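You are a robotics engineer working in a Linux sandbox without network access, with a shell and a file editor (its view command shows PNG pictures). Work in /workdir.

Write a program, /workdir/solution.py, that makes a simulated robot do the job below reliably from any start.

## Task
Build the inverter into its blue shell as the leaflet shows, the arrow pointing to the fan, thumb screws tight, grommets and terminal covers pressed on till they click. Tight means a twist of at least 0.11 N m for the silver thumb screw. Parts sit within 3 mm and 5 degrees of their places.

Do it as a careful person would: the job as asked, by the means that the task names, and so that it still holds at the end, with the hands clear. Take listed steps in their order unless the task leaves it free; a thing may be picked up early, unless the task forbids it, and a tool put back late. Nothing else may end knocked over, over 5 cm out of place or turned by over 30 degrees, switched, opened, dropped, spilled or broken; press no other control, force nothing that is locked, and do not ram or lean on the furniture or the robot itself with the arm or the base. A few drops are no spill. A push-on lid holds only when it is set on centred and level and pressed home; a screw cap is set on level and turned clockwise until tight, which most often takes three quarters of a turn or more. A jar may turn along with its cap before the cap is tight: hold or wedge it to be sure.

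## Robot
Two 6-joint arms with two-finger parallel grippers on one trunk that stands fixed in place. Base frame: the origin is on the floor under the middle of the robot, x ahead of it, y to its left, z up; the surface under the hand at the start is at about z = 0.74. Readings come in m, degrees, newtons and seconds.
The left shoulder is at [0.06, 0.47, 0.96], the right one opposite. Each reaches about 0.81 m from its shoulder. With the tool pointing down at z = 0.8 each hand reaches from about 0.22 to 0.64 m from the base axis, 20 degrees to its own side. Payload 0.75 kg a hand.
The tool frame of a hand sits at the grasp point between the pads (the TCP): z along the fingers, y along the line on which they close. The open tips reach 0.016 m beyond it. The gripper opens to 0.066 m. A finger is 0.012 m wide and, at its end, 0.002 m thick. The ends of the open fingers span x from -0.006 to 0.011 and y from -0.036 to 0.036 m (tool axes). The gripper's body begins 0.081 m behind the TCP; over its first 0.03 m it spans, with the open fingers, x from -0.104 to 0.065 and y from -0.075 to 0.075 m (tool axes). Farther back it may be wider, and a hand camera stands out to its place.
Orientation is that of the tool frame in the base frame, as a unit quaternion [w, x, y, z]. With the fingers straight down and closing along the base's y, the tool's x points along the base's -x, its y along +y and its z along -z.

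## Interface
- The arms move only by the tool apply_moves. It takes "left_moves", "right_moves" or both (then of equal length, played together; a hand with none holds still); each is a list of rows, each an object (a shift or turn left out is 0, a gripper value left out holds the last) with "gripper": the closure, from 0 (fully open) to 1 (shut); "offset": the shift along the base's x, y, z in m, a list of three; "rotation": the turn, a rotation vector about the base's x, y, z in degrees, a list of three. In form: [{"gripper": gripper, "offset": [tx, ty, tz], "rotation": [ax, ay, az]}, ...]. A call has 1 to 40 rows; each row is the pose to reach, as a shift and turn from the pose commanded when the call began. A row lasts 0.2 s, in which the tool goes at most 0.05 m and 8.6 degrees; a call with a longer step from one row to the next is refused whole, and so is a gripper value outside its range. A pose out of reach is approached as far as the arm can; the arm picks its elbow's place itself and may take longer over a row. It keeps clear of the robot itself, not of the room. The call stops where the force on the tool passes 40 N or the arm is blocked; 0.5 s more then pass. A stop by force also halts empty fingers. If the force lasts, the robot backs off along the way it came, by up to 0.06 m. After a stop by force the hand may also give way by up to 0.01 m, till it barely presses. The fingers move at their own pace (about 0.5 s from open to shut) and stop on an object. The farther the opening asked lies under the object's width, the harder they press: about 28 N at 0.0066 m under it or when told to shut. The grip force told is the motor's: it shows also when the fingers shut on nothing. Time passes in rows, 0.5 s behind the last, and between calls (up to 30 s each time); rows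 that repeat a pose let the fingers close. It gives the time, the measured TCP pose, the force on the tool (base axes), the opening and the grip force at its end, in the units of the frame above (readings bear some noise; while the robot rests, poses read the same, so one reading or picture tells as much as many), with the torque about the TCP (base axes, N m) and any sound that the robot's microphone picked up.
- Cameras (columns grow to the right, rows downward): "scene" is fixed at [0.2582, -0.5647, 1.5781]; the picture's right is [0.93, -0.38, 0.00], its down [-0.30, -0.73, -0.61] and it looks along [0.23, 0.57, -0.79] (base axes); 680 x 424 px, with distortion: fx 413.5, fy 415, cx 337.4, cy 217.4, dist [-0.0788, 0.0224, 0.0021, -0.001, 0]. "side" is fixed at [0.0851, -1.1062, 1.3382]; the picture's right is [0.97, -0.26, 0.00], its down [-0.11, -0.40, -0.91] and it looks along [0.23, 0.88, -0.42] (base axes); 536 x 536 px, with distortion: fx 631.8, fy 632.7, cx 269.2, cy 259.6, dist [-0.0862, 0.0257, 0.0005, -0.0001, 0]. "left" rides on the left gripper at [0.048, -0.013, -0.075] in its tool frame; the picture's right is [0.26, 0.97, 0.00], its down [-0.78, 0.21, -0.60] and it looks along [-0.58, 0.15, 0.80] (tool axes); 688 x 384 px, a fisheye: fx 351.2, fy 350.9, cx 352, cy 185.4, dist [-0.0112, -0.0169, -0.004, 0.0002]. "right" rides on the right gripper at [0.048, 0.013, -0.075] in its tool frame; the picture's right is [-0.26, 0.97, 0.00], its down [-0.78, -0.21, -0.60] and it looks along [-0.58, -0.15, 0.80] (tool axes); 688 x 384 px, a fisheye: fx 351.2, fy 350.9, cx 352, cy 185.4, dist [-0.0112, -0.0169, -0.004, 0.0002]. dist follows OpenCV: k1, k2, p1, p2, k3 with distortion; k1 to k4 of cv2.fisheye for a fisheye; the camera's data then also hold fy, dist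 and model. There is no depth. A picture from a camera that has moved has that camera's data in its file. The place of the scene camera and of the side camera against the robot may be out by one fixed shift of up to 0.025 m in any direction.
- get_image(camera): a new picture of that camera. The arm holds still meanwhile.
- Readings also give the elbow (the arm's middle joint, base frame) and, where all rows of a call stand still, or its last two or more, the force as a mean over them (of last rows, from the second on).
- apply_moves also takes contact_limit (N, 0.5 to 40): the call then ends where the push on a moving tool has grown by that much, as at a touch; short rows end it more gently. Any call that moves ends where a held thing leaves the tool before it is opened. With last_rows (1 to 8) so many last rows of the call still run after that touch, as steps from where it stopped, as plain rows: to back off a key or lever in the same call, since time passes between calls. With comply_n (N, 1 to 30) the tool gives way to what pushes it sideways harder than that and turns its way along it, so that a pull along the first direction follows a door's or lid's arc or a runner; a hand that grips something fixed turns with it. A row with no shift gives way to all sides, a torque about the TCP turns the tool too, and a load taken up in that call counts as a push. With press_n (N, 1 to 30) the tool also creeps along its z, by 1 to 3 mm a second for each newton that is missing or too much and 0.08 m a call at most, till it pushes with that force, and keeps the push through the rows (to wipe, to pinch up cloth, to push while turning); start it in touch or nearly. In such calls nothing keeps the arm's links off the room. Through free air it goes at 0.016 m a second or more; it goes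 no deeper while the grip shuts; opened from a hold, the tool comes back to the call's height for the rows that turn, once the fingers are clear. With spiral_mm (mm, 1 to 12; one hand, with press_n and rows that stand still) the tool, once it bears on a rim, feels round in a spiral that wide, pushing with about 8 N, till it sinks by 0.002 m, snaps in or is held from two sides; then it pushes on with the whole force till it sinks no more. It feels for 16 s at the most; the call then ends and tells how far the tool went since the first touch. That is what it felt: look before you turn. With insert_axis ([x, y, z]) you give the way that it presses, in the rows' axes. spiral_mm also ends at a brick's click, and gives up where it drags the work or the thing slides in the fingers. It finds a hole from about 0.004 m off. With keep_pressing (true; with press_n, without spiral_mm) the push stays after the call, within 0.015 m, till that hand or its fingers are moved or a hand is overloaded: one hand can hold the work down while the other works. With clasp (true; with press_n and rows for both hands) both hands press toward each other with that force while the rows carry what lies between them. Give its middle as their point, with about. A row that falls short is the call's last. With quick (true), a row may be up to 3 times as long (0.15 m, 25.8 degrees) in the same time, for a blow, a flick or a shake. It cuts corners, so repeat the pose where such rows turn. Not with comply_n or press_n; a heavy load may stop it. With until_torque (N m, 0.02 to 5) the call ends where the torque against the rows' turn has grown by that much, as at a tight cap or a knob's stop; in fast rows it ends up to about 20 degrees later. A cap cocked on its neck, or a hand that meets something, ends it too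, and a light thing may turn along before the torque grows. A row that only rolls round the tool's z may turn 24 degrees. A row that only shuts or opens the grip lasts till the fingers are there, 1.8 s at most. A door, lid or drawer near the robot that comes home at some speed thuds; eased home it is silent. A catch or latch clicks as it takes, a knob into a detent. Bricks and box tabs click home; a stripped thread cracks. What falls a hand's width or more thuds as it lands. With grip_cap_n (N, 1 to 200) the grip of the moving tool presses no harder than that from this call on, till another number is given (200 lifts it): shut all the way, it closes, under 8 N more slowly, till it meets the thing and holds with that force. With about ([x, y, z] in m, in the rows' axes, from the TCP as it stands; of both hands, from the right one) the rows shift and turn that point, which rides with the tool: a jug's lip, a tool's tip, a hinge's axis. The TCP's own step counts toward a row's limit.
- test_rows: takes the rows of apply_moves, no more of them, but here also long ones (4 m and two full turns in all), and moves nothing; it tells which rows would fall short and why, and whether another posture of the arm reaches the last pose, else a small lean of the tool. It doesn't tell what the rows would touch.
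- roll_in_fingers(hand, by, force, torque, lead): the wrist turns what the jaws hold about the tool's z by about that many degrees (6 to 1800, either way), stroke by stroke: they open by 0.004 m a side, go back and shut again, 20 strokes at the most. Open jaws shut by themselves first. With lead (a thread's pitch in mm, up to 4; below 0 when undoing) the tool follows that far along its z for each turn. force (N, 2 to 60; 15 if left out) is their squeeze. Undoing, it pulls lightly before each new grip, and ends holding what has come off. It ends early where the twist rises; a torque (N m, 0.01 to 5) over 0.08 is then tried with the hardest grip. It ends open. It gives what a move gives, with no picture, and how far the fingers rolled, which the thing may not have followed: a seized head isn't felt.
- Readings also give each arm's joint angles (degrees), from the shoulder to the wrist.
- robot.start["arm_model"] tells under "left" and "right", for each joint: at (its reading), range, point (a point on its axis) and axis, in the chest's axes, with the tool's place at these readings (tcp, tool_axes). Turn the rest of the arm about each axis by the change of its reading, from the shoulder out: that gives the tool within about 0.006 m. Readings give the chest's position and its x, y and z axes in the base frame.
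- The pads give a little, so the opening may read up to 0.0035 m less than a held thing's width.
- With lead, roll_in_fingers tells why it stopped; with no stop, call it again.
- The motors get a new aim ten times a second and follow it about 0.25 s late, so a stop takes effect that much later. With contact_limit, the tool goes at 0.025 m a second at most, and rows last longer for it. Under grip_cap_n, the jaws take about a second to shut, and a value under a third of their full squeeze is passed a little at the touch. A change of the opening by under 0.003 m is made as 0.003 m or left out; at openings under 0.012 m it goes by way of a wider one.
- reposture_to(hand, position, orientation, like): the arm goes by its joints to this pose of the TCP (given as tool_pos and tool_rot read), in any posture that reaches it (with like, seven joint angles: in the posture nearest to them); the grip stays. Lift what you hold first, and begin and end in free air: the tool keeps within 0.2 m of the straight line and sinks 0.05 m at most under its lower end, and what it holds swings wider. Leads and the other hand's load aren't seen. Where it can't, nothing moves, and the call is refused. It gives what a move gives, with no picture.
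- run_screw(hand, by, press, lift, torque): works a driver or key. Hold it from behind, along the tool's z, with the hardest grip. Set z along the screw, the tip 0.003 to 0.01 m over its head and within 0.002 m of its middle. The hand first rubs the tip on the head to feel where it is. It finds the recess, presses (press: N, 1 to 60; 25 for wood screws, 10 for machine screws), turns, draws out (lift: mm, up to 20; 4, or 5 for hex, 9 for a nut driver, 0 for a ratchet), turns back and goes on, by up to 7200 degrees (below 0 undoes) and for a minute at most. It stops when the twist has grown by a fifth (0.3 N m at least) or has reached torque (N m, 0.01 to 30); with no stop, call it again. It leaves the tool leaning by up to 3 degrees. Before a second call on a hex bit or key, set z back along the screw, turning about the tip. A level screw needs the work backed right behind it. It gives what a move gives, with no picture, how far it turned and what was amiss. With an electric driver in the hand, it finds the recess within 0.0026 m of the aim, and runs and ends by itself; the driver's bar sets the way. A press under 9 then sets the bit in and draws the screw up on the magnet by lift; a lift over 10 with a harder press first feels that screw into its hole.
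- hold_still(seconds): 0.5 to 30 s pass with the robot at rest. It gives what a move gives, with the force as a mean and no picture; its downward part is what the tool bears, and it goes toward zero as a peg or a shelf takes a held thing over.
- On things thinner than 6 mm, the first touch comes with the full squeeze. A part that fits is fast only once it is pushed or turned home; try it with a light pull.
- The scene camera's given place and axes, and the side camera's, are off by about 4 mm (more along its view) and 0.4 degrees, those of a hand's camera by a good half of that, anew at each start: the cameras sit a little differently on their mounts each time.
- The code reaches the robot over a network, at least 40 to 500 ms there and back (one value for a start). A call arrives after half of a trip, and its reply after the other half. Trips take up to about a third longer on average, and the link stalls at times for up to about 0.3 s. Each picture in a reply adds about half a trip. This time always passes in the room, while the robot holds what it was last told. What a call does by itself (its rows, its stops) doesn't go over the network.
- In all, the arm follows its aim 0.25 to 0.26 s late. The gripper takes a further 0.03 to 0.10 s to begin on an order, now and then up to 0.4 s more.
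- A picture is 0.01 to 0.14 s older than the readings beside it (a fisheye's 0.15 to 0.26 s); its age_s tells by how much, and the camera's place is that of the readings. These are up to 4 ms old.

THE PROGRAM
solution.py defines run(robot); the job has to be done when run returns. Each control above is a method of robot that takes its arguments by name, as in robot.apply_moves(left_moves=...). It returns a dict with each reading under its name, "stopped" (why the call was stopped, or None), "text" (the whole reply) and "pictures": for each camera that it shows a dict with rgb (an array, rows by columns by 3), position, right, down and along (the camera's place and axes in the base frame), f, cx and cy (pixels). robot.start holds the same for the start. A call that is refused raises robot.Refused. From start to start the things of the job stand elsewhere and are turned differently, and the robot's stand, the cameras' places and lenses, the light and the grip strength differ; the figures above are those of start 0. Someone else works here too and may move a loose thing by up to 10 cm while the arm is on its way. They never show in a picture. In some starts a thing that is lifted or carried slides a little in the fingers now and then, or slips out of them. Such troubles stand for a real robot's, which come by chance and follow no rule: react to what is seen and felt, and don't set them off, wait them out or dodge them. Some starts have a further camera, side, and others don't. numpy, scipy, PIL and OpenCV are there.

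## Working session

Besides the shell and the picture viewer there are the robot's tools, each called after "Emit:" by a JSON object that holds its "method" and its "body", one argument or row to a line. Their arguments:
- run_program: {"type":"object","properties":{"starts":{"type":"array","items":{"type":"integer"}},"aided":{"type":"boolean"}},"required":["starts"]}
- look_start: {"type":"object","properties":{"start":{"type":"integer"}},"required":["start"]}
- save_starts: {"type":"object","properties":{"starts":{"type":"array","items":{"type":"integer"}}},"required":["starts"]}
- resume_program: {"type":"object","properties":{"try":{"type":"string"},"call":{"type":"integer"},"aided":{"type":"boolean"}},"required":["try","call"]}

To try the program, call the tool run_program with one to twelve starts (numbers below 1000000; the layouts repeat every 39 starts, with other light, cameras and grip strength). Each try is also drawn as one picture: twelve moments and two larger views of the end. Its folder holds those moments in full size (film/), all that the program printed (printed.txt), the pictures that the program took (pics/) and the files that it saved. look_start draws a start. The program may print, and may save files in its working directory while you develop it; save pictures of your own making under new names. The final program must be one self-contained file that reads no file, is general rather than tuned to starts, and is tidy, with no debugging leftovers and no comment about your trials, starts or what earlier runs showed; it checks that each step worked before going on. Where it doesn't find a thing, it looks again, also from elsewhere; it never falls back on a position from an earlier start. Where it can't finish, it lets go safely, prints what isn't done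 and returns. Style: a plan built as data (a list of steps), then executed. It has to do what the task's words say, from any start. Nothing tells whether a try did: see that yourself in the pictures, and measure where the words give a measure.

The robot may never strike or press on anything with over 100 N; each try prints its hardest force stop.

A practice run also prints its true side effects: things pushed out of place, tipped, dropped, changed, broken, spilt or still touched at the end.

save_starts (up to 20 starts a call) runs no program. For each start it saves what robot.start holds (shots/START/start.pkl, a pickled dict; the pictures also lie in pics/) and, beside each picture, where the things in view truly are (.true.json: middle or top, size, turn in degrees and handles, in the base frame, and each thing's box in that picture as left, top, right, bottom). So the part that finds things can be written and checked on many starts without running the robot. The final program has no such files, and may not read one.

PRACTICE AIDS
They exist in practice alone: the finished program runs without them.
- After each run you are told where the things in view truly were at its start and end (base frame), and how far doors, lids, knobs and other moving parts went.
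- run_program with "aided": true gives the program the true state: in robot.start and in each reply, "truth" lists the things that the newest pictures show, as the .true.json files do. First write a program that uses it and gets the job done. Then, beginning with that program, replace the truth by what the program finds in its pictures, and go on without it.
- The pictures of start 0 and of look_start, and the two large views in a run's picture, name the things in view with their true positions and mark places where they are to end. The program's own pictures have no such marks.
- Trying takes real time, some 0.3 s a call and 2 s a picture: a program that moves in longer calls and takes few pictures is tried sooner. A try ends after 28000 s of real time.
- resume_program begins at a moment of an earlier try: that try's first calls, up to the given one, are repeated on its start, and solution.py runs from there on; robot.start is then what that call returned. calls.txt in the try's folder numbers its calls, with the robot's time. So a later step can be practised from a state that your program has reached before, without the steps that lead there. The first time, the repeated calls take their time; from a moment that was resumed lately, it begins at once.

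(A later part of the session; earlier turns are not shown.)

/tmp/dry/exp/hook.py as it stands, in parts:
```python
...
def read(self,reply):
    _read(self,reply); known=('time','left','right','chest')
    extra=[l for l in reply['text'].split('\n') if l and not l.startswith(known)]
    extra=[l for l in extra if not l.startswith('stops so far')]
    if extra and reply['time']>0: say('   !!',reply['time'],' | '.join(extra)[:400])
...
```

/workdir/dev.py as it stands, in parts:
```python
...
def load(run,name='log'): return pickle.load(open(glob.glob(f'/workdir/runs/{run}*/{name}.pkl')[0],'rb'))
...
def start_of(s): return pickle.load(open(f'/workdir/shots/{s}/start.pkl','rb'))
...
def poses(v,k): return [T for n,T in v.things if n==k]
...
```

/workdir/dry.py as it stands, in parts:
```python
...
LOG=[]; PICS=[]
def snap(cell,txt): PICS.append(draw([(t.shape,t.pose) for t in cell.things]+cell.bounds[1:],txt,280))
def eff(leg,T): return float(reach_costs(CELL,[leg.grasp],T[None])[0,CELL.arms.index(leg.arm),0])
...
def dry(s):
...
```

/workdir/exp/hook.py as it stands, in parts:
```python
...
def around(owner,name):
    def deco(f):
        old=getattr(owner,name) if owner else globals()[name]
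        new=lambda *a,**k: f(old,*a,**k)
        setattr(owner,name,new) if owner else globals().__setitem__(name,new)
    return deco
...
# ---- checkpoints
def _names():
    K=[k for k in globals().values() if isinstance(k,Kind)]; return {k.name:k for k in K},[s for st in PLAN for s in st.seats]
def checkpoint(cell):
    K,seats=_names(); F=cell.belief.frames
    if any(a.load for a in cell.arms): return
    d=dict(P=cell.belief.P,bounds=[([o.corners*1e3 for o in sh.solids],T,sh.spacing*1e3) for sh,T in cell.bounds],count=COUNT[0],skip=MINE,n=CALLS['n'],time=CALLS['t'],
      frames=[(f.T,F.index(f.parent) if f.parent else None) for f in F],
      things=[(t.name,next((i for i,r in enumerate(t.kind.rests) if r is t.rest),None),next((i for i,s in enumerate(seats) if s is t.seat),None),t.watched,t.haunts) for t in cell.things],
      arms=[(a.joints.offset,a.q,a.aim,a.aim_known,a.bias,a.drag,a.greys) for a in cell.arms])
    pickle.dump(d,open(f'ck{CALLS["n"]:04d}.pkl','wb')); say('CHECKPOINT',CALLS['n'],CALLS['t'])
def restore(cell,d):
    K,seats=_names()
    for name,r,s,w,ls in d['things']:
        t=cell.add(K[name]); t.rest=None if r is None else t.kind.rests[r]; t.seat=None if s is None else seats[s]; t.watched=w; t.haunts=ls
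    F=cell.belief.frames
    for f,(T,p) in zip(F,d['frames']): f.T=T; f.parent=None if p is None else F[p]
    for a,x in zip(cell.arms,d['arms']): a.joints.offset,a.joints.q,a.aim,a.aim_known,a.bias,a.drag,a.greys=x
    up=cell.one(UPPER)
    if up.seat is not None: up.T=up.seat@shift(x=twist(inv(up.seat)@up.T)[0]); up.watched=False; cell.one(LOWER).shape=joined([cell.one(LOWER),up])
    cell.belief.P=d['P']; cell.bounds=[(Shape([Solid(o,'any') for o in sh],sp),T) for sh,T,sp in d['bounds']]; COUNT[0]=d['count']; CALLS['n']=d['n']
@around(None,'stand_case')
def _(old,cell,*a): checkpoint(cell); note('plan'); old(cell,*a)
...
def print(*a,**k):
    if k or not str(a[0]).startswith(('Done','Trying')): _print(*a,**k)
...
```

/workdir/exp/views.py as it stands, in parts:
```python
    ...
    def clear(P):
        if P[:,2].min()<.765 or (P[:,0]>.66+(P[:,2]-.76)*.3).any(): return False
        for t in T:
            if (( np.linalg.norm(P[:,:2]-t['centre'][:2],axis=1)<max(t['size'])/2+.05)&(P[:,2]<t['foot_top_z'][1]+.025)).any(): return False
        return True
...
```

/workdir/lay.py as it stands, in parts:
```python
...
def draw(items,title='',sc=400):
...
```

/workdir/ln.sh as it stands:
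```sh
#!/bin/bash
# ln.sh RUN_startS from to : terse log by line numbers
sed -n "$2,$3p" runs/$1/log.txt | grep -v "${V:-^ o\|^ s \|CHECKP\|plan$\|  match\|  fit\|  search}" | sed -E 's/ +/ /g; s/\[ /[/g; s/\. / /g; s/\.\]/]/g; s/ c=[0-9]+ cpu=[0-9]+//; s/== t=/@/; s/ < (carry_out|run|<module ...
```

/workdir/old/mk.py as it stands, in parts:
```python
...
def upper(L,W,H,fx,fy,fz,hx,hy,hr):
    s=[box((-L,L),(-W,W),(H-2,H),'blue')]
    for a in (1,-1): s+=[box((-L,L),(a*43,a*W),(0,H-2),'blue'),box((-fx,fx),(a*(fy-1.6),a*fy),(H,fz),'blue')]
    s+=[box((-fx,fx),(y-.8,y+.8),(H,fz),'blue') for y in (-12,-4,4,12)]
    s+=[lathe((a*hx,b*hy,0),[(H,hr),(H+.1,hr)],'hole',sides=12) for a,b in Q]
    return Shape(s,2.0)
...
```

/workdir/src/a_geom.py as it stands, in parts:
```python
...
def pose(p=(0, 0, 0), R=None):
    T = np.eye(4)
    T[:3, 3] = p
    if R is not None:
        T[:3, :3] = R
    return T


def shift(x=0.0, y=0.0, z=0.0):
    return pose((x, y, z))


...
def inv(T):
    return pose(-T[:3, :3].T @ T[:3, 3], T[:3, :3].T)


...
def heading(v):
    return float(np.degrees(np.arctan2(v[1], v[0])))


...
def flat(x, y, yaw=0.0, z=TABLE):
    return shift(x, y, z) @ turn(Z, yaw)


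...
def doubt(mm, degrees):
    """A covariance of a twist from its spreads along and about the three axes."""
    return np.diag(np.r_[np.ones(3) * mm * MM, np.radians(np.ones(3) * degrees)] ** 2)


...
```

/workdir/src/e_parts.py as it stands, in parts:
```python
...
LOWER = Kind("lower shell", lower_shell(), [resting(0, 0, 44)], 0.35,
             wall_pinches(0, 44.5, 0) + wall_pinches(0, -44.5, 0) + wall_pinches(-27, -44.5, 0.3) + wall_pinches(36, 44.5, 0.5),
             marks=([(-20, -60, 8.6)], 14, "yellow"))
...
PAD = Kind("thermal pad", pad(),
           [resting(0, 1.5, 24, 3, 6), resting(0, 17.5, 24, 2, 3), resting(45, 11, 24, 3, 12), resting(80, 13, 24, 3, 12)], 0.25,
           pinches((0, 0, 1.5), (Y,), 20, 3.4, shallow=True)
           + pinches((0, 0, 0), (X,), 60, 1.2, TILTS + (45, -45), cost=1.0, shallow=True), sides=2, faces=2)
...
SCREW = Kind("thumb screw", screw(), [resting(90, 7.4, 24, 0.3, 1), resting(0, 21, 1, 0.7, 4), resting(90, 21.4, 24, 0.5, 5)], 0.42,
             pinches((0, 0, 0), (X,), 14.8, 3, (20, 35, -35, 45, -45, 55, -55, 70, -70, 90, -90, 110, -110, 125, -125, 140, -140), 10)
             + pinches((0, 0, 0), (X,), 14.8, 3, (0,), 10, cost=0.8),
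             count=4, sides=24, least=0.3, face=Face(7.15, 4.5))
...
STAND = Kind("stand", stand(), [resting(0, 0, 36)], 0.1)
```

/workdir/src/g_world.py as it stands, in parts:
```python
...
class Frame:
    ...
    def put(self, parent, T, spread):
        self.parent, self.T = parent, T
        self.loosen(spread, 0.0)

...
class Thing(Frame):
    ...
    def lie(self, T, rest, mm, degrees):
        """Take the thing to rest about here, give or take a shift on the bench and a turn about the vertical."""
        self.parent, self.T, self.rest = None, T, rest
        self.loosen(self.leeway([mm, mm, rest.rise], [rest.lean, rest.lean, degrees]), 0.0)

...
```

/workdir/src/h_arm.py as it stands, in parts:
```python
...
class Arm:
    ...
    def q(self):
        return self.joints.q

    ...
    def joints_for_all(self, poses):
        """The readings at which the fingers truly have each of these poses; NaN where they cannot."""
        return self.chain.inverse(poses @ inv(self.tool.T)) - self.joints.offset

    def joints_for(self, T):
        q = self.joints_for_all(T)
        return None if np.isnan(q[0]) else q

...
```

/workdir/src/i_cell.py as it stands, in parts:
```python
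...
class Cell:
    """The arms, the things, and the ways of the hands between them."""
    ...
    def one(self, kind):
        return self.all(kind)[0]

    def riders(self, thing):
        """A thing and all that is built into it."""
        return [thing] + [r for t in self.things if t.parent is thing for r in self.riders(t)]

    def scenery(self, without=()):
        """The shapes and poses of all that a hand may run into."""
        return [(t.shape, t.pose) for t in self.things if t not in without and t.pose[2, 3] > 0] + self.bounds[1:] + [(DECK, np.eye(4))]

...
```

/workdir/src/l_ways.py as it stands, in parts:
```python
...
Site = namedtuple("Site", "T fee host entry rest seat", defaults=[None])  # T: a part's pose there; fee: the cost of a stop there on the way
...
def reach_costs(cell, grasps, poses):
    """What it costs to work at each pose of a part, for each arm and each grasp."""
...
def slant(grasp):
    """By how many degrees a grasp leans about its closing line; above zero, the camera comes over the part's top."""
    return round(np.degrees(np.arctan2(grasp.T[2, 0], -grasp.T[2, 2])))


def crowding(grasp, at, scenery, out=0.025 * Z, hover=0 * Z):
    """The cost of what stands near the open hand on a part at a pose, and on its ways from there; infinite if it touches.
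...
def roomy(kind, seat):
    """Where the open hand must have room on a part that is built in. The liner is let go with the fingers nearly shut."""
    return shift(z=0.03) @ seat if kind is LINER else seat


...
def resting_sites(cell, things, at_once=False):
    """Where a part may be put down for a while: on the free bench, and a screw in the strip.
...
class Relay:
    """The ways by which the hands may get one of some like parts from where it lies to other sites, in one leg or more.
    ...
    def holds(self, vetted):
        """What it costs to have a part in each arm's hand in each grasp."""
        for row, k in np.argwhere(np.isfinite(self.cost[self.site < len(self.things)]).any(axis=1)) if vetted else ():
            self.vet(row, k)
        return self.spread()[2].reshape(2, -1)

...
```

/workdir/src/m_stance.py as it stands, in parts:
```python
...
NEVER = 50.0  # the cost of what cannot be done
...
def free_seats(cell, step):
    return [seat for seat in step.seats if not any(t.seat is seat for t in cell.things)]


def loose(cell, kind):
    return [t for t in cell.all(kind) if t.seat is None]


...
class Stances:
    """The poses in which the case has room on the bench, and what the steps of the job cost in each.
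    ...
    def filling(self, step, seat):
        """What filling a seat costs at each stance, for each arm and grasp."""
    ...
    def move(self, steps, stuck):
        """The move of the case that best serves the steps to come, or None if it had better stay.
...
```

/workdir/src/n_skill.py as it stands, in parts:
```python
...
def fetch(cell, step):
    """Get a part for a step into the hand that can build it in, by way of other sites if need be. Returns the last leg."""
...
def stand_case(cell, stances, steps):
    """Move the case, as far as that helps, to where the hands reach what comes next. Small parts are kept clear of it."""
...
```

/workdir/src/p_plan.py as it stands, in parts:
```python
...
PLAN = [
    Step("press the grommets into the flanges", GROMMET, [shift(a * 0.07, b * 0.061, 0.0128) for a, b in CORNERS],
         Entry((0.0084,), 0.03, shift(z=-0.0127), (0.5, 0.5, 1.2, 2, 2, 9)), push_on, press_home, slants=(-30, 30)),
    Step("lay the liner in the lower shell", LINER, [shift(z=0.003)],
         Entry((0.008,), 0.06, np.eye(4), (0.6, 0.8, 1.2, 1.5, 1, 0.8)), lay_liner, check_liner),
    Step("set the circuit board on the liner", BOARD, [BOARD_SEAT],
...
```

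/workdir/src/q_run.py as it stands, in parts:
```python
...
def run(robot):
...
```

```bash
cd /workdir && cat dry.py | head -70; cat dr.sh mk.sh
```

```text
from lay import *
import copy
rng=np.random.default_rng(0)
def make(s):
    class R: start=start_of(s)
    cell=Cell(R); L,(dx,dy)=layout(s)
    for k,T in L:
        t=cell.add(k); rest=k.rests[0]
        if k is SCREW: T=T@turn(Z,90) if abs(T[2,0])>.5 else T
        if k is GROMMET and s==17 and T[2,3]<.752: T=flat(T[0,3],T[1,3],30)@k.rests[1].T; rest=k.rests[1]
        t.lie(T,rest,1,1)
    cell.bounds=[(Shape([box(*sd,(-1,0),'any') for sd in (((0,(.235+dx)*1e3),(-900,900)),((0,1000),(-900,(dy-.49)*1e3)),((0,1000),((dy+.53)*1e3,900)))],20.),shift(z=TABLE)),(leaflet(),flat(.70+dx,dy,0))]
    while min(Floor(cell.bounds[1:]).clearance(t.shape,t.pose[None])[0] for t in cell.things)<.02: cell.bounds[1]=(cell.bounds[1][0],shift(x=.01)@cell.bounds[1][1])
    f=Floor(cell.scenery()+cell.bounds); r=np.random.default_rng(s)
    P=np.array([flat(.42+dx+.08*a,-.1+dy+.08*b)@RED_COVER.rests[0].T for a,b in r.normal(size=(200,2))]); T=P[np.flatnonzero(f.clearance(RED_COVER.shape,P)>.015)[0]]
    cell.add(RED_COVER).lie(T,RED_COVER.rests[0],1,1)
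    return cell
LOG=[]; PICS=[]
def snap(cell,txt): PICS.append(draw([(t.shape,t.pose) for t in cell.things]+cell.bounds[1:],txt,280))
def eff(leg,T): return float(reach_costs(CELL,[leg.grasp],T[None])[0,CELL.arms.index(leg.arm),0])
def shift_part(cell,leg):
    LOG.append(f"[{leg.thing.name.split()[-1][:3]}{leg.arm.side[0].upper()}{'' if leg.grasp.width else '*'}>{'strip' if leg.site.host is not cell.bench else '%.2f,%.2f'%tuple(leg.place[:2,3])}{'/%.0f'%heading(leg.place[:3,0]) if leg.thing.kind is LOWER else ''} {eff(leg,leg.pick):.1f},{eff(leg,leg.place):.1f}]")
    leg.thing.lie(leg.place,leg.site.rest,1,1)
    if leg.thing.kind is LOWER: snap(cell,'lift')
def slide(cell,move):
    leg=move.leg
    LOG.append(f"<drag{leg.arm.side[0].upper()} {leg.place[0,3]:.2f},{leg.place[1,3]:.2f}/{heading(leg.place[:3,0]):.0f} {eff(leg,leg.pick):.1f},{eff(leg,leg.place):.1f}>"); leg.thing.lie(leg.place,leg.site.rest,1,1); snap(cell,'drag')
def pick(cell,leg): pass
import dev; dev.shift_part,dev.slide,dev.pick=shift_part,slide,pick
def dry(s):
    global CELL
    t0=time.time(); CELL=cell=make(s); LOG.clear(); PICS.clear(); snap(cell,str(s)); st=Stances(cell); steps=list(PLAN); worst=0
    try:
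        while steps:
            step=steps[0]
            stand_case(cell,st,steps)
            try: leg=fetch(cell,step)
            except NoWay:
                LOG.append('NOWAY'); st.barred.append((step,cell.one(LOWER).pose))
                if len(st.barred)>4: raise
                continue
            T=leg.site.host.pose@leg.place
            a,b=eff(leg,leg.pick),eff(leg,T); worst=max(worst,a,b)
            LOG.append(f"{step.kind.name[:3] if not step.kind is SCREW else 'scr'}{leg.arm.side[0].upper()}{slant(leg.grasp) or ''}"+(f":{a:.1f},{b:.1f}" if max(a,b)>1 else ''))
            th=leg.thing; th.put(leg.site.host,leg.place,doubt(1,1)); th.rest=None
            th.seat=leg.site.seat
            if not free_seats(cell,step): steps.pop(0)
    except Trouble as e:
        LOG.append('TROUBLE '+str(e)); snap(cell,str(e)); cv2.imwrite(f'v/fail{s}.png',PICS[-1])
        parts=loose(cell,step.kind); case=cell.one(LOWER); r=Relay(cell,parts,[Site(case.pose@q,np.inf,case,step.entry,None) for q in free_seats(cell,step)],step.slants)
        c0=np.minimum.reduceat(r.cost.min(axis=2),r.first); [r.vet(a,b) for a,b in np.argwhere(np.isfinite(r.cost).any(axis=1))]; c1=np.minimum.reduceat(r.cost.min(axis=2),r.first)
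        LOG.append('\n   '+' | '.join(f'{x.T[0,3]:.3f},{x.T[1,3]:.3f} ax{heading(x.T[:3,2]):.0f} {a.round(1)}{b.round(1)}' for x,a,b in zip(r.sites,c0,c1))+f' held {Relay(cell,parts,resting_sites(cell,parts)).holds(True).min(axis=1)}')
    import resource; print(s,resource.getrusage(0).ru_maxrss//1024,f'N={len(st.poses)} {time.time()-t0:.0f}s worst={worst:.1f}',' '.join(LOG),flush=True)
    snap(cell,'end'); P=PICS[:11]+PICS[11:][-1:]; P+=[P[0]*0]*(-len(P)%4); cv2.imwrite(f'v/dry{s}.png',np.vstack([np.hstack(P[i:i+4]) for i in range(0,len(P),4)]))
if __name__=='__main__':
    for s in sys.argv[1:]: dry(int(s))
#!/bin/bash
# dr.sh starts...
cd /workdir; echo "$@" | tr ' ' '\n' | xargs -P2 -n3 python dry.py > v/a.txt 2>&1
sed -E 's/ [0-9]\.[0-9],[0-9]\.[0-9]([]>])/\1/g; s/\[scr.>strip\] scr/S/g; s/>0\.[0-9]+,-?0\.[0-9]+//g; s/N=[0-9]+ //; s/there is no way to bring//' v/a.txt | cut -c1-330
#!/bin/bash
# mk.sh starts...
cd /workdir; cp solution.py /tmp/sol_mock.py
echo "$@" | tr ' ' '\n' | xargs -P2 -I{} bash -c 'export MD=/tmp/mock{}; rm -rf $MD; r=$(timeout 600 python mock.py {} ${RATE:-0} 2>&1 | tail -3 | tr "\n" " "); echo "$r $(grep -E "TROUBLE|Error" $MD/log.txt | cut -c12-75 | sort | uniq -c | tr -s " \n" " ")"; rm -f $MD/*.pkl'
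```

```bash
cd /workdir && for s in 21 33 37 29 3; do echo "## $s"; grep -n -B0 "CHECKPOINT\|^STEP" runs/040_start$s/log.txt | awk '/STEP/{printf "[%s] ", substr($2,1,3); p=""} /CHECKPOINT/{if($2!=p)printf "%s ",$2; p=$2} END{print ""}'; done; grep surveyed runs/040_start{21,33}/log.txt | cut -c1-700
```

```text
## 21
66 91 146 195 265 [gro] 357 [lin] 380 401 [cir] 516 [the] 538 [fan] 570 648 [out] 683 732 [upp] 811 983 1149 1388 [thu] 1624 1648 1651 1664 1667 1868 1981 [red] 2031 [bla] 
## 33
67 100 148 215 289 340 [gro] 394 [lin] 428 [cir] 468 [the] 514 [fan] 549 [out] 579 [upp] 636 783 1010 1175 1194 [thu] 1410 1414 1428 1431 1444 1447 1686 1689 1742 1745 1886 [red] 1887 1889 1917 1920 1932 1935 2005 2008 2026 2029 2124 [bla] 
## 37
68 115 163 182 230 [gro] 332 [lin] 358 376 [cir] 480 502 [the] 544 [fan] 583 661 664 955 958 983 998 1021 [out] 1042 1080 1091 1125 1181 1325 1382 1427 1432 [upp] 1445 1490 1526 1562 1597 1634 [thu] 1670 1696 1723 1748 1773 1799 [red] 1827 1879 1908 1946 1979 2175 [bla] 
## 29
68 118 166 207 233 276 297 351 372 [gro] 419 [lin] 445 [cir] 484 513 516 867 870 893 896 996 999 1023 1394 [the] 1395 [fan] 1442 1468 1719 1764 1767 1816 1819 1831 1834 2036 2039 2249 [out] 2250 
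## 3
73 132 195 242 507 529 651 664 676 688 [gro] 730 [lin] 757 770 [cir] 818 [the] 862 [fan] 897 919 973 989 1213 1244 1253 1274 [out] 1303 [upp] 1422 1588 1774 1990 [thu] 2230 [red] 2282 
runs/040_start21/log.txt:== t=174 c=66 cpu=27 surveyed low[438. 168. 770.] y-78 t0 up[ 302. -190.  761.] y95 t0 liner[421. 398. 758.] y90 t0 board[319. 478. 764.] y-93 t0 fan[468. -95. 772.] y180 t1 out[ 470. -164.  770.] y1 t2 rack[ 470. -136.  748.] y1 t0 stand[457. 398. 748.] y-90 t0 strip[257. 124. 747.] y-90 t0 pad[503. 399. 752.] y-90 t8 red[ 660. -176.  749.] y-0 t0 blk[ 554. -181.  749.] y0 t0 gro0[305. 169. 748.] y-0 t0 gro1[270. 342. 748.] y0 t0 gro2[217. -41. 749.] y-0 t0 gro3[211. 341. 749.] y-0 t0 scr0[580. 190. 747.] y85 t90 scr1[222. 388. 747.] y-168 t90 scr2[591.  79. 747.] y-34 t90 scr3[286.  68. 747.] y50 t90
runs/040_start33/log.txt:== t=156 c=67 cpu=27 surveyed low[454.  66. 770.] y176 t0 up[ 302. -214.  761.] y61 t0 liner[422. 345. 758.] y90 t0 board[271. 311. 765.] y107 t0 fan[ 466. -148.  771.] y180 t2 out[ 465. -220.  770.] y0 t2 rack[ 465. -193.  748.] y-0 t0 stand[457. 345. 748.] y-90 t0 strip[256.  71. 747.] y90 t0 pad[496. 342. 751.] y-89 t59 red[ 684. -280.  749.] y0 t0 blk[ 631. -314.  749.] y-0 t0 gro0[300. 113. 749.] y-0 t0 gro1[406. -63. 749.] y0 t0 gro2[408. 457. 748.] y-0 t0 gro3[569. 252. 747.] y-0 t0 scr0[459. -44. 747.] y20 t90 scr1[302.  58. 747.] y26 t90 scr2[336. 176. 747.] y-96 t90 scr3[ 480. -355.  747.] y161 t91
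```

```bash
cd /workdir && cat lay.py | head -30; cat > ck.py <<'EOF'
"""offline restore of a run's checkpoint: cell=load_ck('040_start21',1624)"""
from dry import *
import dev,dry
_src=open('/workdir/exp/hook.py').read(); _a=_src.index('def _names'); _b=_src.index('def checkpoint'); _c=_src.index('def restore'); _d=_src.index("@around(None,'stand_case')")
COUNT=[0]; CALLS={}
exec(_src[_a:_b]+_src[_c:_d])
def load_ck(run,n):
    s=int(run.split('start')[1])%39
    class R: start=start_of(s)
    cell=Cell(R); d=pickle.load(open(f'/workdir/runs/{run}/ck{n:04d}.pkl','rb')); restore(cell,d); dry.CELL=cell
    return cell
def remaining(cell): return [st for st in PLAN if free_seats(cell,st)]
def go(cell,steps=None):
    LOG.clear(); PICS.clear(); snap(cell,'start'); st=Stances(cell); steps=steps or remaining(cell); t0=time.time()
    try:
        while steps:
            step=steps[0]; stand_case(cell,st,steps)
            try: leg=fetch(cell,step)
            except NoWay:
                LOG.append('NOWAY'); st.barred.append((step,cell.one(LOWER).pose))
                if len(st.barred)>4: raise
                continue
            T=leg.site.host.pose@leg.place; q=leg.arm.joints_for(T@leg.grasp.T)
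            LOG.append(f"{step.kind.name[:3] if not step.kind is SCREW else 'scr'}{leg.arm.side[0].upper()}{slant(leg.grasp) or ''}:{eff(leg,leg.pick):.1f},{eff(leg,T):.1f}(sh{q[1]:.0f} el{q[2]:.0f})")
            th=leg.thing; th.put(leg.site.host,leg.place,doubt(1,1)); th.rest=None; th.seat=leg.site.seat
            if not free_seats(cell,step): steps.pop(0)
    except Trouble as e: LOG.append('TROUBLE '+str(e))
    print(f'{time.time()-t0:.0f}s',' '.join(LOG),flush=True)
    snap(cell,'end'); P=PICS[:11]+PICS[11:][-1:]; P+=[P[0]*0]*(-len(P)%4); cv2.imwrite('v/ck.png',np.vstack([np.hstack(P[i:i+4]) for i in range(0,len(P),4)]))
if __name__=='__main__':
    for a in sys.argv[1:]:
        r,n=a.split(':'); print(a,end=' '); go(load_ck(r if '_' in r else '040_start'+r,int(n)))
EOF
python ck.py 21:1624 33:1410 37:583 29:484 3:897 2>&1 | cut -c1-900
```

```text
from dev import *
from tab import truth
exec(open('exp/aid.py').read().split('KINDS=')[0])
KIND={'lower':LOWER,'upper':UPPER,'fan':FAN,'outlet':OUTLET,'board':BOARD,'liner':LINER,'pad':PAD,'grommet':GROMMET,'screw':SCREW,'cover':BLACK_COVER}
def layout(s):
    out=[]
    for t in truth(s):
        k=[k for k in KIND if k in t['name']][0]; out.append((KIND[k],true_pose(t)))
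    dx,dy=[T for k,T in out if k is LINER][0][:2,3]-(.475,.295)
    out+=[(STRIP,flat(.31+dx,.02+dy,90)),(RACK,flat(.52+dx,-.2385+dy)),(STAND,flat(.51+dx,.295+dy,-90))]
    return out,(dx,dy)
def draw(items,title='',sc=400):
    im=np.full((int(.72*sc),int(1.2*sc),3),235,np.uint8)
    px=lambda P:np.c_[(0.6-P[:,1])*sc,(0.85-P[:,0])*sc].round().astype(np.int32)
    col={'blue':(200,80,0),'green':(0,130,0),'pale':(150,220,200),'pink':(200,150,255),'black':(0,0,0),'silver':(128,128,128),'wood':(60,130,190),'red':(0,0,255),'yellow':(0,220,255)}
    for y in (.47,-.47):
        for r in (.585,.70): cv2.circle(im,tuple(map(int,px(np.array([[.06,y]]))[0])),int(r*sc),(190,190,190),1)
    for sh,T in sorted(items,key=lambda i:i[0].paints[0]!='wood'):
        for so in sh.solids:
            if so.paint in col and (so is sh.solids[0] or so.paint in('yellow','blue','red')): cv2.fillConvexPoly(im,cv2.convexHull(px(apply(T,so.corners))),col[so.paint])
            elif len(sh.solids)<=3 and so.paint=='any': cv2.polylines(im,[cv2.convexHull(px(apply(T,so.corners)))],True,(0,0,0))
    cv2.putText(im,title,(4,14),0,.45,(0,0,200),1); cv2.rectangle(im,(0,0),(im.shape[1]-1,im.shape[0]-1),(0,0,0)); return im
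if __name__=='__main__':
    ims=[]
    for s in range(39):
        L,d=layout(s); ims.append(draw([(k.shape,T) for k,T in L],f'{s} {d[0]:.2f},{d[1]:.2f} n={len(L)}',300))
    ims+=[ims[0]*0]
    cv2.imwrite('v/lay.png',np.vstack([np.hstack(ims[i:i+5]) for i in range(0,40,5)]))
21:1624 8s <dragL 0.42,0.06/0 0.2,0.2> NOWAY <dragL 0.43,0.10/15 0.2,0.2> NOWAY <dragL 0.49,0.12/15 0.2,0.2> redR45:0.7,0.7(sh50 el74) NOWAY <dragL 0.43,0.12/15 0.2,0.2> NOWAY <dragL 0.43,0.06/15 0.2,0.2> NOWAY TROUBLE there is no way to bring the black cover
33:1410 6s NOWAY <dragL 0.43,0.16/30 0.2,0.2> NOWAY <dragL 0.42,0.06/0 0.2,0.2> NOWAY <dragL 0.42,0.00/0 0.3,0.5> NOWAY <dragL 0.45,0.06/15 0.5,0.3> NOWAY TROUBLE there is no way to bring the red cover
37:583 11s [covR>0.32,0.03 0.1,0.1] [scrR>0.44,-0.12 0.0,0.0] <dragL 0.47,0.08/-105 0.4,0.2> NOWAY <dragL 0.46,0.12/-90 0.1,0.1> NOWAY <dragL 0.49,0.10/-75 0.1,0.1> NOWAY <dragL 0.49,0.22/75 0.1,0.1> NOWAY <dragL 0.47,0.08/75 0.2,0.2> NOWAY TROUBLE there is no way to bring the outlet end
29:484 11s [scrL>strip 0.4,1.0] NOWAY <dragL 0.52,0.10/-15 0.2,0.5> NOWAY <dragL 0.52,0.06/-30 0.4,0.4> NOWAY <dragL 0.52,0.06/0 0.6,0.8> NOWAY <dragL 0.57,0.06/-15 0.5,0.6> NOWAY TROUBLE there is no way to bring the thermal pad
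3:897 12s [groR*>0.30,-0.15 0.3,0.3] [groL>0.30,0.28 0.4,0.6] groL:0.0,0.0(sh49 el70) <dragL 0.45,-0.04/105 0.4,0.4> outR20:1.5,2.3(sh63 el39) uppR15:0.1,0.1(sh50 el59) scrR55:0.4,0.9(sh51 el75) scrR55:0.7,1.1(sh53 el70) [scrR>0.54,-0.40 0.0,0.0] scrR45:0.6,0.7(sh42 el86) [scrL>0.40,0.13 0.1,0.1] scrL45:0.6,0.6(sh55 el61) redR-45:0.6,0.7(sh50 el75) blaR-45:0.7,0.7(sh48 el80)
```

```bash
cd /workdir && cat > /tmp/why.py <<'EOF'
from ck import *
def why(run,n,T=None):
    cell=load_ck(run,n); steps=remaining(cell); step=steps[0]; case=cell.one(LOWER); st=Stances(cell)
    if T is not None: case.lie(T,case.rest,1,1)
    st.move(steps,[]); parts=loose(cell,step.kind); seat=free_seats(cell,step)[0]
    held=Relay(cell,parts,resting_sites(cell,parts)).holds(True); f=st.filling(step,seat); tot=(f+held)
    print(run,step.kind.name,[ (p.middle*1e3).round() for p in parts],'feasible stances',(tot.min(axis=(1,2))<NEVER).sum(),'of',len(tot))
    print(' held',[(a,slant(step.kind.grasps[k]),round(held[a,k],1)) for a,k in np.argwhere(np.isfinite(held))])
    host=cell.one(step.host); goal=Site(host.pose @ (seat if host is case else inv(host.seat) @ seat), np.inf, host, step.entry, None, seat)
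    r=Relay(cell,parts,[goal],step.slants)
    for a,k in np.argwhere(np.isfinite(tot[-1])):
        print(' here arm',a,'slant',slant(step.kind.grasps[k]),'fill',f[-1,a,k].round(1))
        for row in np.flatnonzero(r.site==len(parts)):
            if np.isfinite(r.cost[row,a,k]):
                at=r.poses[row]; out=at[:3,2]; g=r.grasps[k]; tool=at@g.T; hover=step.entry.heights[0]+step.entry.hover
                stops=np.array([pose(-0.003 * out) @ tool, tool @ shift(z=-0.04), pose(max(hover, r.kind.rise) * out) @ tool])
                sc=cell.scenery(cell.riders(parts[0])); cr=[crowding(g,roomy(r.kind,at),[s],r.kind.rise*out,hover*out) for s in sc]
                names=[t.name for t in cell.things if t not in cell.riders(parts[0]) and t.pose[2,3]>0]+['leaflet','deck']
                print('   row',row,r.cost[row,a,k].round(1),'q',cell.arms[a].joints_for(tool).round(),'stops',~np.isnan(cell.arms[a].joints_for_all(stops)[:,0]),{n:round(c,1) for n,c in zip(names,cr) if c>.05})
    v=tot.min(axis=(1,2)); H=np.array([round(heading(T[:3,0])) for T in st.poses[:-1]])
    print(' by heading',' '.join(f'{h}:{v[:-1][H==h].min():.1f}({(v[:-1][H==h]<NEVER).sum()})' for h in np.unique(H) if v[:-1][H==h].min()<NEVER))
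    cv2.imwrite('v/why.png',draw([(t.shape,t.pose) for t in cell.things]+cell.bounds[1:],run,600))
    return cell,st
if __name__=='__main__':
    why('040_start21',1624,flat(.42,.06,0)); why('040_start33',1410,flat(.42,.06,0)); why('040_start37',583,flat(.47,.08,-105)); why('040_start29',484,flat(.52,.10,-15))
EOF
PYTHONPATH=$PYTHONPATH:. python /tmp/why.py 2>&1 | cut -c1-420
```

```text
040_start21 red cover [array([ 662., -172.,  749.])] feasible stances 1836 of 3310
 held [(np.int64(0), 0, np.float64(3.2)), (np.int64(0), 20, np.float64(2.9)), (np.int64(0), -20, np.float64(2.9)), (np.int64(0), 35, np.float64(3.1)), (np.int64(0), -35, np.float64(3.1)), (np.int64(0), 45, np.float64(3.4)), (np.int64(0), -45, np.float64(3.4)), (np.int64(0), -50, np.float64(3.6)), (np.int64(0), -55, np.float64(3.8)), (np.int64(1), 0, np.float64(2.8)), (np.int64(1), 20, np.float64(2.9)), (np.int64(1), 
 here arm 0 slant 35 fill 1.5
   row 33 1.4 q [ 83.  60.  67. -55.  89.  81.] stops [ True  True  True] {'deck': inf}
   row 34 1.2 q [ 83.  53.  78. -56.  78.  96.] stops [ True  True  True] {'deck': inf}
   row 35 1.1 q [ 82.  47.  88. -59.  68. 112.] stops [ True  True  True] {'deck': inf}
   row 36 1.1 q [ 82.  42.  98. -67.  58. 132.] stops [ True  True  True] {'deck': inf}
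   row 37 2.2 q [ 81.  39. 106. -79.  52. 155.] stops [ True  True  True] {'deck': inf}
 here arm 0 slant 45 fill 1.0
   row 33 1.2 q [ 81.  62.  59. -47.  93.  74.] stops [ True  True  True] {'deck': inf}
   row 34 0.8 q [ 80.  53.  73. -46.  79.  88.] stops [ True  True  True] {'deck': inf}
   row 35 0.7 q [ 80.  45.  86. -49.  65. 103.] stops [ True  True  True] {'deck': inf}
   row 36 0.7 q [ 79.  39.  97. -57.  52. 121.] stops [ True  True  True] {'deck': inf}
   row 37 1.2 q [ 78.  35. 107. -72.  41. 146.] stops [ True  True  True] {'deck': inf}
 here arm 1 slant 35 fill 1.0
   row 35 1.5 q [ 81.  47.  88. -71.  58. 144.] stops [ True  True  True] {'deck': inf}
   row 36 1.0 q [ 82.  52.  77. -61.  66. 122.] stops [ True  True  True] {'deck': inf}
   row 37 1.0 q [ 82.  58.  65. -56.  78. 103.] stops [ True  True  True] {'deck': inf}
   row 38 2.2 q [ 82.  66.  50. -55.  90.  85.] stops [ True  True  True] {'deck': inf}
 here arm 1 slant 45 fill 0.6
   row 35 0.8 q [ 78.  43.  90. -63.  49. 135.] stops [ True  True  True] {'deck': inf}
   row 36 0.6 q [ 79.  49.  77. -51.  62. 113.] stops [ True  True  True] {'deck': inf}
   row 37 0.7 q [ 80.  57.  61. -46.  77.  95.] stops [ True  True  True] {'deck': inf}
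Traceback (most recent call last):
  File "/tmp/why.py", line 25, in <module>
    why('040_start21',1624,flat(.42,.06,0)); why('040_start33',1410,flat(.42,.06,0)); why('040_start37',583,flat(.47,.08,-105)); why('040_start29',484,flat(.52,.10,-15))
    ~~~^^^^^^^^^^^^^^^^^^^^^^^^^^^^^^^^^^^^
  File "/tmp/why.py", line 19, in why
    print('   row',row,r.cost[row,a,k].round(1),'q',cell.arms[a].joints_for(tool).round(),'stops',~np.isnan(cell.arms[a].joints_for_all(stops)[:,0]),{n:round(c,1) for n,c in zip(names,cr) if c>.05})
                                                    ^^^^^^^^^^^^^^^^^^^^^^^^^^^^^^^^^^^
AttributeError: 'NoneType' object has no attribute 'round'
```

```bash
cd /workdir && sed -i "s/cell.arms\[a\].joints_for(tool).round()/cell.arms[a].joints_for_all(tool).round()/; s/print(' held'.*/print(' held',' '.join(f'{\"LR\"[a]}{slant(step.kind.grasps[k])}:{held[a,k]:.1f}' for a,k in np.argwhere(np.isfinite(held))))/; s/    why('040_start21',1624,flat(.42,.06,0)); why('040_start33',1410,flat(.42,.06,0)); /    /" /tmp/why.py && cp /tmp/why.py why.py && python why.py 2>&1 | cut -c1-420
```

```text
040_start37 outlet end [array([ 571., -124.,  770.])] feasible stances 295 of 2187
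 held R-20:0.4 R-30:0.3 R-40:0.5 R10:3.2 R20:0.2 R30:0.3 R40:0.5
 here arm 1 slant 10 fill 1.4
   row 1 0.4 q [  53.   57.   49.   -9.   69. -109.] stops [ True  True  True] {'circuit board': inf}
 here arm 1 slant 20 fill 1.3
   row 1 0.1 q [  57.   55.   56.  -21.   64. -101.] stops [ True  True  True] {'circuit board': inf}
 by heading -165:1.5(6) -105:1.5(22) -90:1.5(51) -75:1.9(14) -45:1.7(6) -30:1.5(6) -15:1.5(12) 0:1.5(25) 15:1.5(1) 75:1.6(11) 90:1.5(30) 105:1.5(23) 120:1.5(13) 135:1.5(6) 150:1.5(6) 165:1.5(13) 180:1.5(49)
040_start29 thermal pad [array([618., 403., 752.])] feasible stances 0 of 3213
 held 
 by heading 
```

```bash
cd /workdir && cat >> why.py <<'EOF'
def names_of(cell,without): return [t.name for t in cell.things if t not in without and t.pose[2,3]>0]+['leaflet','deck']
def whypick(cell,t,grasps=None):
    r=Relay(cell,[t],[],grasps=grasps); print(t.name,(t.middle*1e3).round(),'z axis',t.pose[:3,2].round(2),'x axis',t.pose[:3,0].round(2))
    for row,at in enumerate(r.poses):
        for k,g in enumerate(r.grasps):
            tool=at@g.T
            if tool[2,2]>-.3: continue
            for a in (0,1):
                q=cell.arms[a].joints_for_all(tool)
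                if np.isnan(q[0]): continue
                cr={n:round(c,1) for n,s in zip(names_of(cell,[t]),cell.scenery([t])) if (c:=crowding(g,shift(z=.002)@at,[s],r.kind.rise*Z))>.05}
                print(row,'w',g.width,'slant',slant(g),'LR'[a],q.round(),'eff',reach_costs(cell,[g],at[None])[0,a,0].round(1),'cost',r.cost[row,a,k].round(1),cr)
EOF
cat > /tmp/x.py <<'EOF'
from why import *
cell=load_ck('040_start29',484); whypick(cell,cell.one(PAD)); print(cell.one(STAND).pose[:3,3],heading(cell.one(STAND).pose[:3,0]))
EOF
PYTHONPATH=$PYTHONPATH:. python /tmp/x.py | sed 's/np.float64//g'; grep -n "inspect thermal\|  -> pad" runs/040_start29/log.txt | head; cat see.py | head -20
```

```text
38:== t=72 c=39 cpu=21 inspect thermal pad [618.9 403.6 751. ] 0.0
43:  -> pad[617. 402. 752.] y90 t65 true[620. 395. 753.] y-90.0 t64
"""see.py RUN n n n ... [z=scale] [c=x0,y0,x1,y1] [b] -> v/see.png"""
from dev import *
a=sys.argv[2:]; opt=dict(x.split('=') for x in a if '=' in x); z=float(opt.get('z',1)); ims=[]; run=sys.argv[1]
for x in a:
    if ':' in x: run,x=x.split(':')
    if not x.isdigit(): continue
    v=ob(run,int(x)); im=drawn(v,z,'b' in a)
    if 'c' in opt: x0,y0,x1,y1=[int(float(c)*z) for c in opt['c'].split(',')]; im=np.ascontiguousarray(im[y0:y1,x0:x1])
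    cv2.putText(im,f'{v.n} {v.note[:24]}',(4,14),0,.45,(255,255,255),1); ims.append(im)
k=max(1,min(len(ims),1500//ims[0].shape[1])); ims+=[ims[0]*0]*(-len(ims)%k); cv2.imwrite('v/see.png',np.vstack([np.hstack(ims[i:i+k]) for i in range(0,len(ims),k)]))Traceback (most recent call last):
  File "/tmp/x.py", line 2, in <module>
    cell=load_ck('040_start29',484); whypick(cell,cell.one(PAD)); print(cell.one(STAND).pose[:3,3],heading(cell.one(STAND).pose[:3,0]))
                                     ^^^^^^^
NameError: name 'whypick' is not defined
```

```bash
cd /workdir && rm /tmp/why.py; PYTHONPATH=$PYTHONPATH:. python /tmp/x.py | sed 's/np.float64//g'; sed -n 38,44p runs/040_start29/log.txt | cut -c1-150
```

```text
thermal pad [618. 403. 752.] z axis [0.9  0.01 0.43] x axis [-0.01  1.    0.01]
[0.56 0.4  0.74] -89.25956029137036
== t=72 c=39 cpu=21 inspect thermal pad [618.9 403.6 751. ] 0.0
 o19 l board:0.41/1.7 liner:0.87/1.1 stand:1.00/1.2 | 
 o20 l low:0.79/1.7 liner:0.68/2.0 stand:0.65/1.4 | board:0.03(59)
  match thermal pad 0.89
  fit [0.92] []
  -> pad[617. 402. 752.] y90 t65 true[620. 395. 753.] y-90.0 t64
  search red cover 0.69/459@0.599,-0.287
```

```bash
cd /workdir && python see.py 040_start29 19 20 z=2 c=230,90,480,290
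```

```text
(no output)
```

View /workdir/v/see.png

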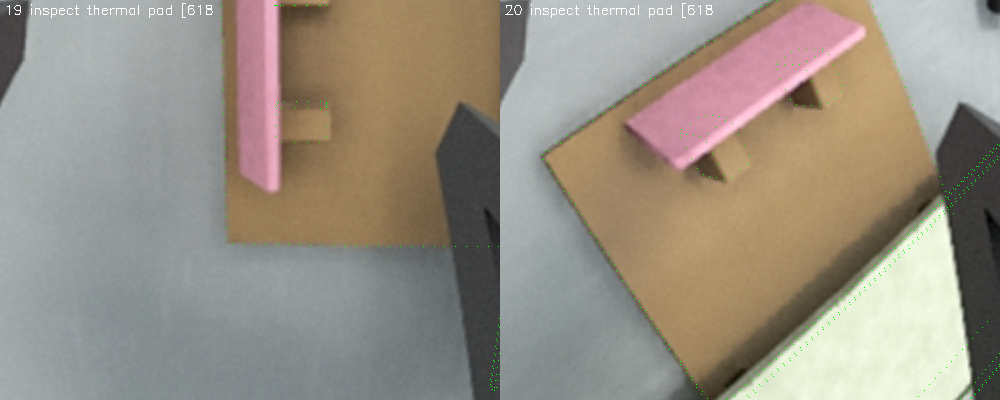

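```bash
cd /workdir && V="^ s \|CHECKP\|plan$" W=200 ./ln.sh 040_start12 488 516; echo; V="^ s \|CHECKP\|plan$" W=160 ./ln.sh 040_start3 742 775
```

```text
 o177 r fan:0.58/0.7 low:0.72/1.7 strip:0.86/0.1 up:0.85/0.4 board:0.47/1.7 scr1:0.54/0.1 scr3:0.59/0.3 | scr0:0.43(104)
 sunk True [0.6 -0.3 1.4 -0.7 0.1 -0.2] F [-1.4 -2.6 -2 ] gap 15.1
 o178 r fan:0.71/0.9 low:0.80/0.2 strip:0.95/0.3 up:0.93/0.4 board:0.44/0.2 pad:0.80/0.3 scr0:0.60/0.3 scr1:0.53/0.3 scr3:0.49/0.4 gro2:0.88/0.4 gro3:0.87/0.1 | 
 result fan True [0.4 0.8 0.2 0.3 -0.1 0 ] TO[0.2 0 1.1] y0 t88
STEP fan end 1307
@1307 slide to [0.4 0 ] 105 3
@1307 take low[374 0 770] y90 t0 right tilt 0 w 3 q [49.4 52.8 61.4 0.2 66 138 ]
 o179 r low:0.79/0.9 strip:0.90/0.8 up:0.95/0.9 board:0.25/0.9 rack:0.94/1.1 fan:0.63/0.9 out:0.62/1.2 pad:0.85/0.9 scr1:0.60/0.8 scr2:0.75/0.8 gro1:0.69/0.9 | scr0:0.45(105) scr3:0.44(84) gro2:0.29(1
 o180 r low:0.72/0.1 strip:0.99/0.2 rack:1.00/0.3 fan:0.61/0.2 pad:0.77/0.2 scr1:0.55/0.2 scr2:0.75/0.2 scr3:0.83/0.3 | board:0.18(238) scr0:0.00(22)
 shut 2.9 [3 -1.8 9.2 0.1 -0.4 0.4] low[374 0 770] y90 t0 true[372 0 769] y90 t0
 o181 r low:0.75/3.6 strip:0.93/0.3 up:0.76/0.5 fan:0.53/2.6 | board:0.01(193) pad:0.28(71) scr0:0.11(28)
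 o182 r low:0.68/0.6 strip:0.98/0.3 up:0.82/0.3 fan:0.47/0.4 | board:0.01(190) pad:0.31(68)
 o183 r strip:0.66/0.5 rack:0.61/0.6 | low:0.20(186) board:0.06(232) fan:0.00(119) out:0.08(61) pad:0.02(110) scr0:0.28(46) gro1:0.00(25)
 TROUBLE ('the lower shell is not where it was',) @ sight < slide < stand_case
 !! 1355.2 stopped in row 4 (right hand)
 TROUBLE ('the right hand was stopped in row 4 (right hand)',) @ play < steer < go < park < clear_away
@1355 seek low
 !! 1357.8 stopped in row 5 (right hand)
 TROUBLE ('the right hand was stopped in row 5 (right hand)',) @ play < steer < go < travel < look_at < seek < find_lost
@1363 seek low
 o184 r strip:0.97/0.6 rack:0.89/1.6 scr0:1.00/0.6 scr1:0.61/0.6 scr2:0.52/0.5 | scr3:0.18(49)
 search lower shell 0.13/2726@0.351,-0.055
 search lower shell 
 o185 r strip:0.82/0.3 up:0.80/1.0 | rack:0.37(73) scr3:0.29(146)
 search lower shell 0.15/6045@0.351,-0.053
 search lower shell 

 o278 l pad:0.91/1.1 low:0.80/0.1 strip:0.63/0.1 board:0.39/0.1 | scr2:0.39(113) gro0:0.52(29)
 result pad True [1.5 1.6 -0.1 -0.1 0.1 0.1] TO[-1.5 -0.5 1.8] y-1 t0
STEP thermal pad 1830
@1830 take fan[523 -194 771] y-179 t3 right tilt 10 w 16.6 q [25.4 55.3 53.4 9.4 80.9 22.6]
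 o279 r fan:0.72/0.7 up:0.70/1.1 rack:0.81/0.8 out:0.37/0.8 blk:0.86/1.0 | 
 o280 r fan:0.68/0.1 up:0.60/0.4 rack:0.78/0.1 out:0.38/0.1 blk:0.77/0.1 | 
 shut 15.2 [-0.1 0.1 0.3 0.2 0.1 0.3] fan[523 -194 771] y-179 t3 true[520 -199 771] y180 t88
 o281 r fan:0.68/0.6 up:0.70/0.4 rack:0.76/0.1 out:0.40/0.2 | 
 inhand 15.2 [0 0.3 -0.3 1.5 -0.3 -0.4]
@1851 bring fan to seat [428.9 -33.6 743.9] q [52.4 52.3 59.2 -7.3 65.4 -128.1]
 o282 r fan:0.74/0.1 low:0.76/0.3 strip:0.66/0.3 board:0.35/0.5 scr0:0.62/0.7 | pad:0.04(49) gro1:0.00(21) gro3:0.00(22)
 o283 r fan:0.63/0.1 low:0.76/0.4 strip:0.67/0.3 board:0.37/0.5 stand:0.88/0.7 gro0:0.68/0.5 | scr0:0.40(151) gro3:0.32(91)
 o284 r fan:0.62/0.0 low:0.72/0.5 strip:0.65/0.5 board:0.39/0.5 stand:0.89/0.6 | scr0:0.45(152) gro3:0.23(91)
 entered 0.0266 [-1.8 -1.1 24.5 -1.2 0.4 -0.2] F [-2.4 -2.2 -3.1] gap 15.2
 o285 r fan:0.58/0.0 low:0.76/0.2 strip:0.71/0.3 board:0.44/0.2 | scr0:0.44(136) gro3:0.17(80)
 sunk True [-0.1 -0.1 0.4 0 0.1 -0.2] F [5.5 5.3 -1.7] gap 15.2
 o286 r fan:0.71/0.9 low:0.77/0.2 strip:0.70/0.1 board:0.34/0.2 stand:0.95/0.3 gro1:0.76/0.2 | pad:0.15(41) gro3:0.24(93)
 result fan True [-0.2 0.6 0.1 0.2 0 -0.5] TO[0 0.1 1.1] y0 t88
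STEP fan end 1897
@1897 slide to [0.5 0 ] 105 7
@1897 take low[422 78 770] y94 t0 left tilt -22 w 3 q [44.4 34.3 102.3 28 29.7 -67.6]
 o287 l low:0.74/1.2 strip:0.72/0.9 board:0.34/1.2 fan:0.74/1.5 pad:0.95/1.1 gro2:0.58/1.0 | 
 o288 l low:0.67/0.1 strip:0.64/0.1 board:0.33/0.1 fan:0.58/0.2 pad:0.85/0.1 | gro2:0.52(21)
 shut 2.7 [0.4 -0.3 0.6 0.1 0.1 -0.4] low[422 78 770] y94 t0 true[422 76 769] y93 t0
 o289 l low:0.57/0.5 strip:0.66/0.4 fan:0.65/0.4 | board:0.00(152) pad:0.00(22) gro2:0.00(22)
```

```bash
cd /workdir && python see.py 040_start12 180 181 182 183 z=1
```

```text
(no output)
```

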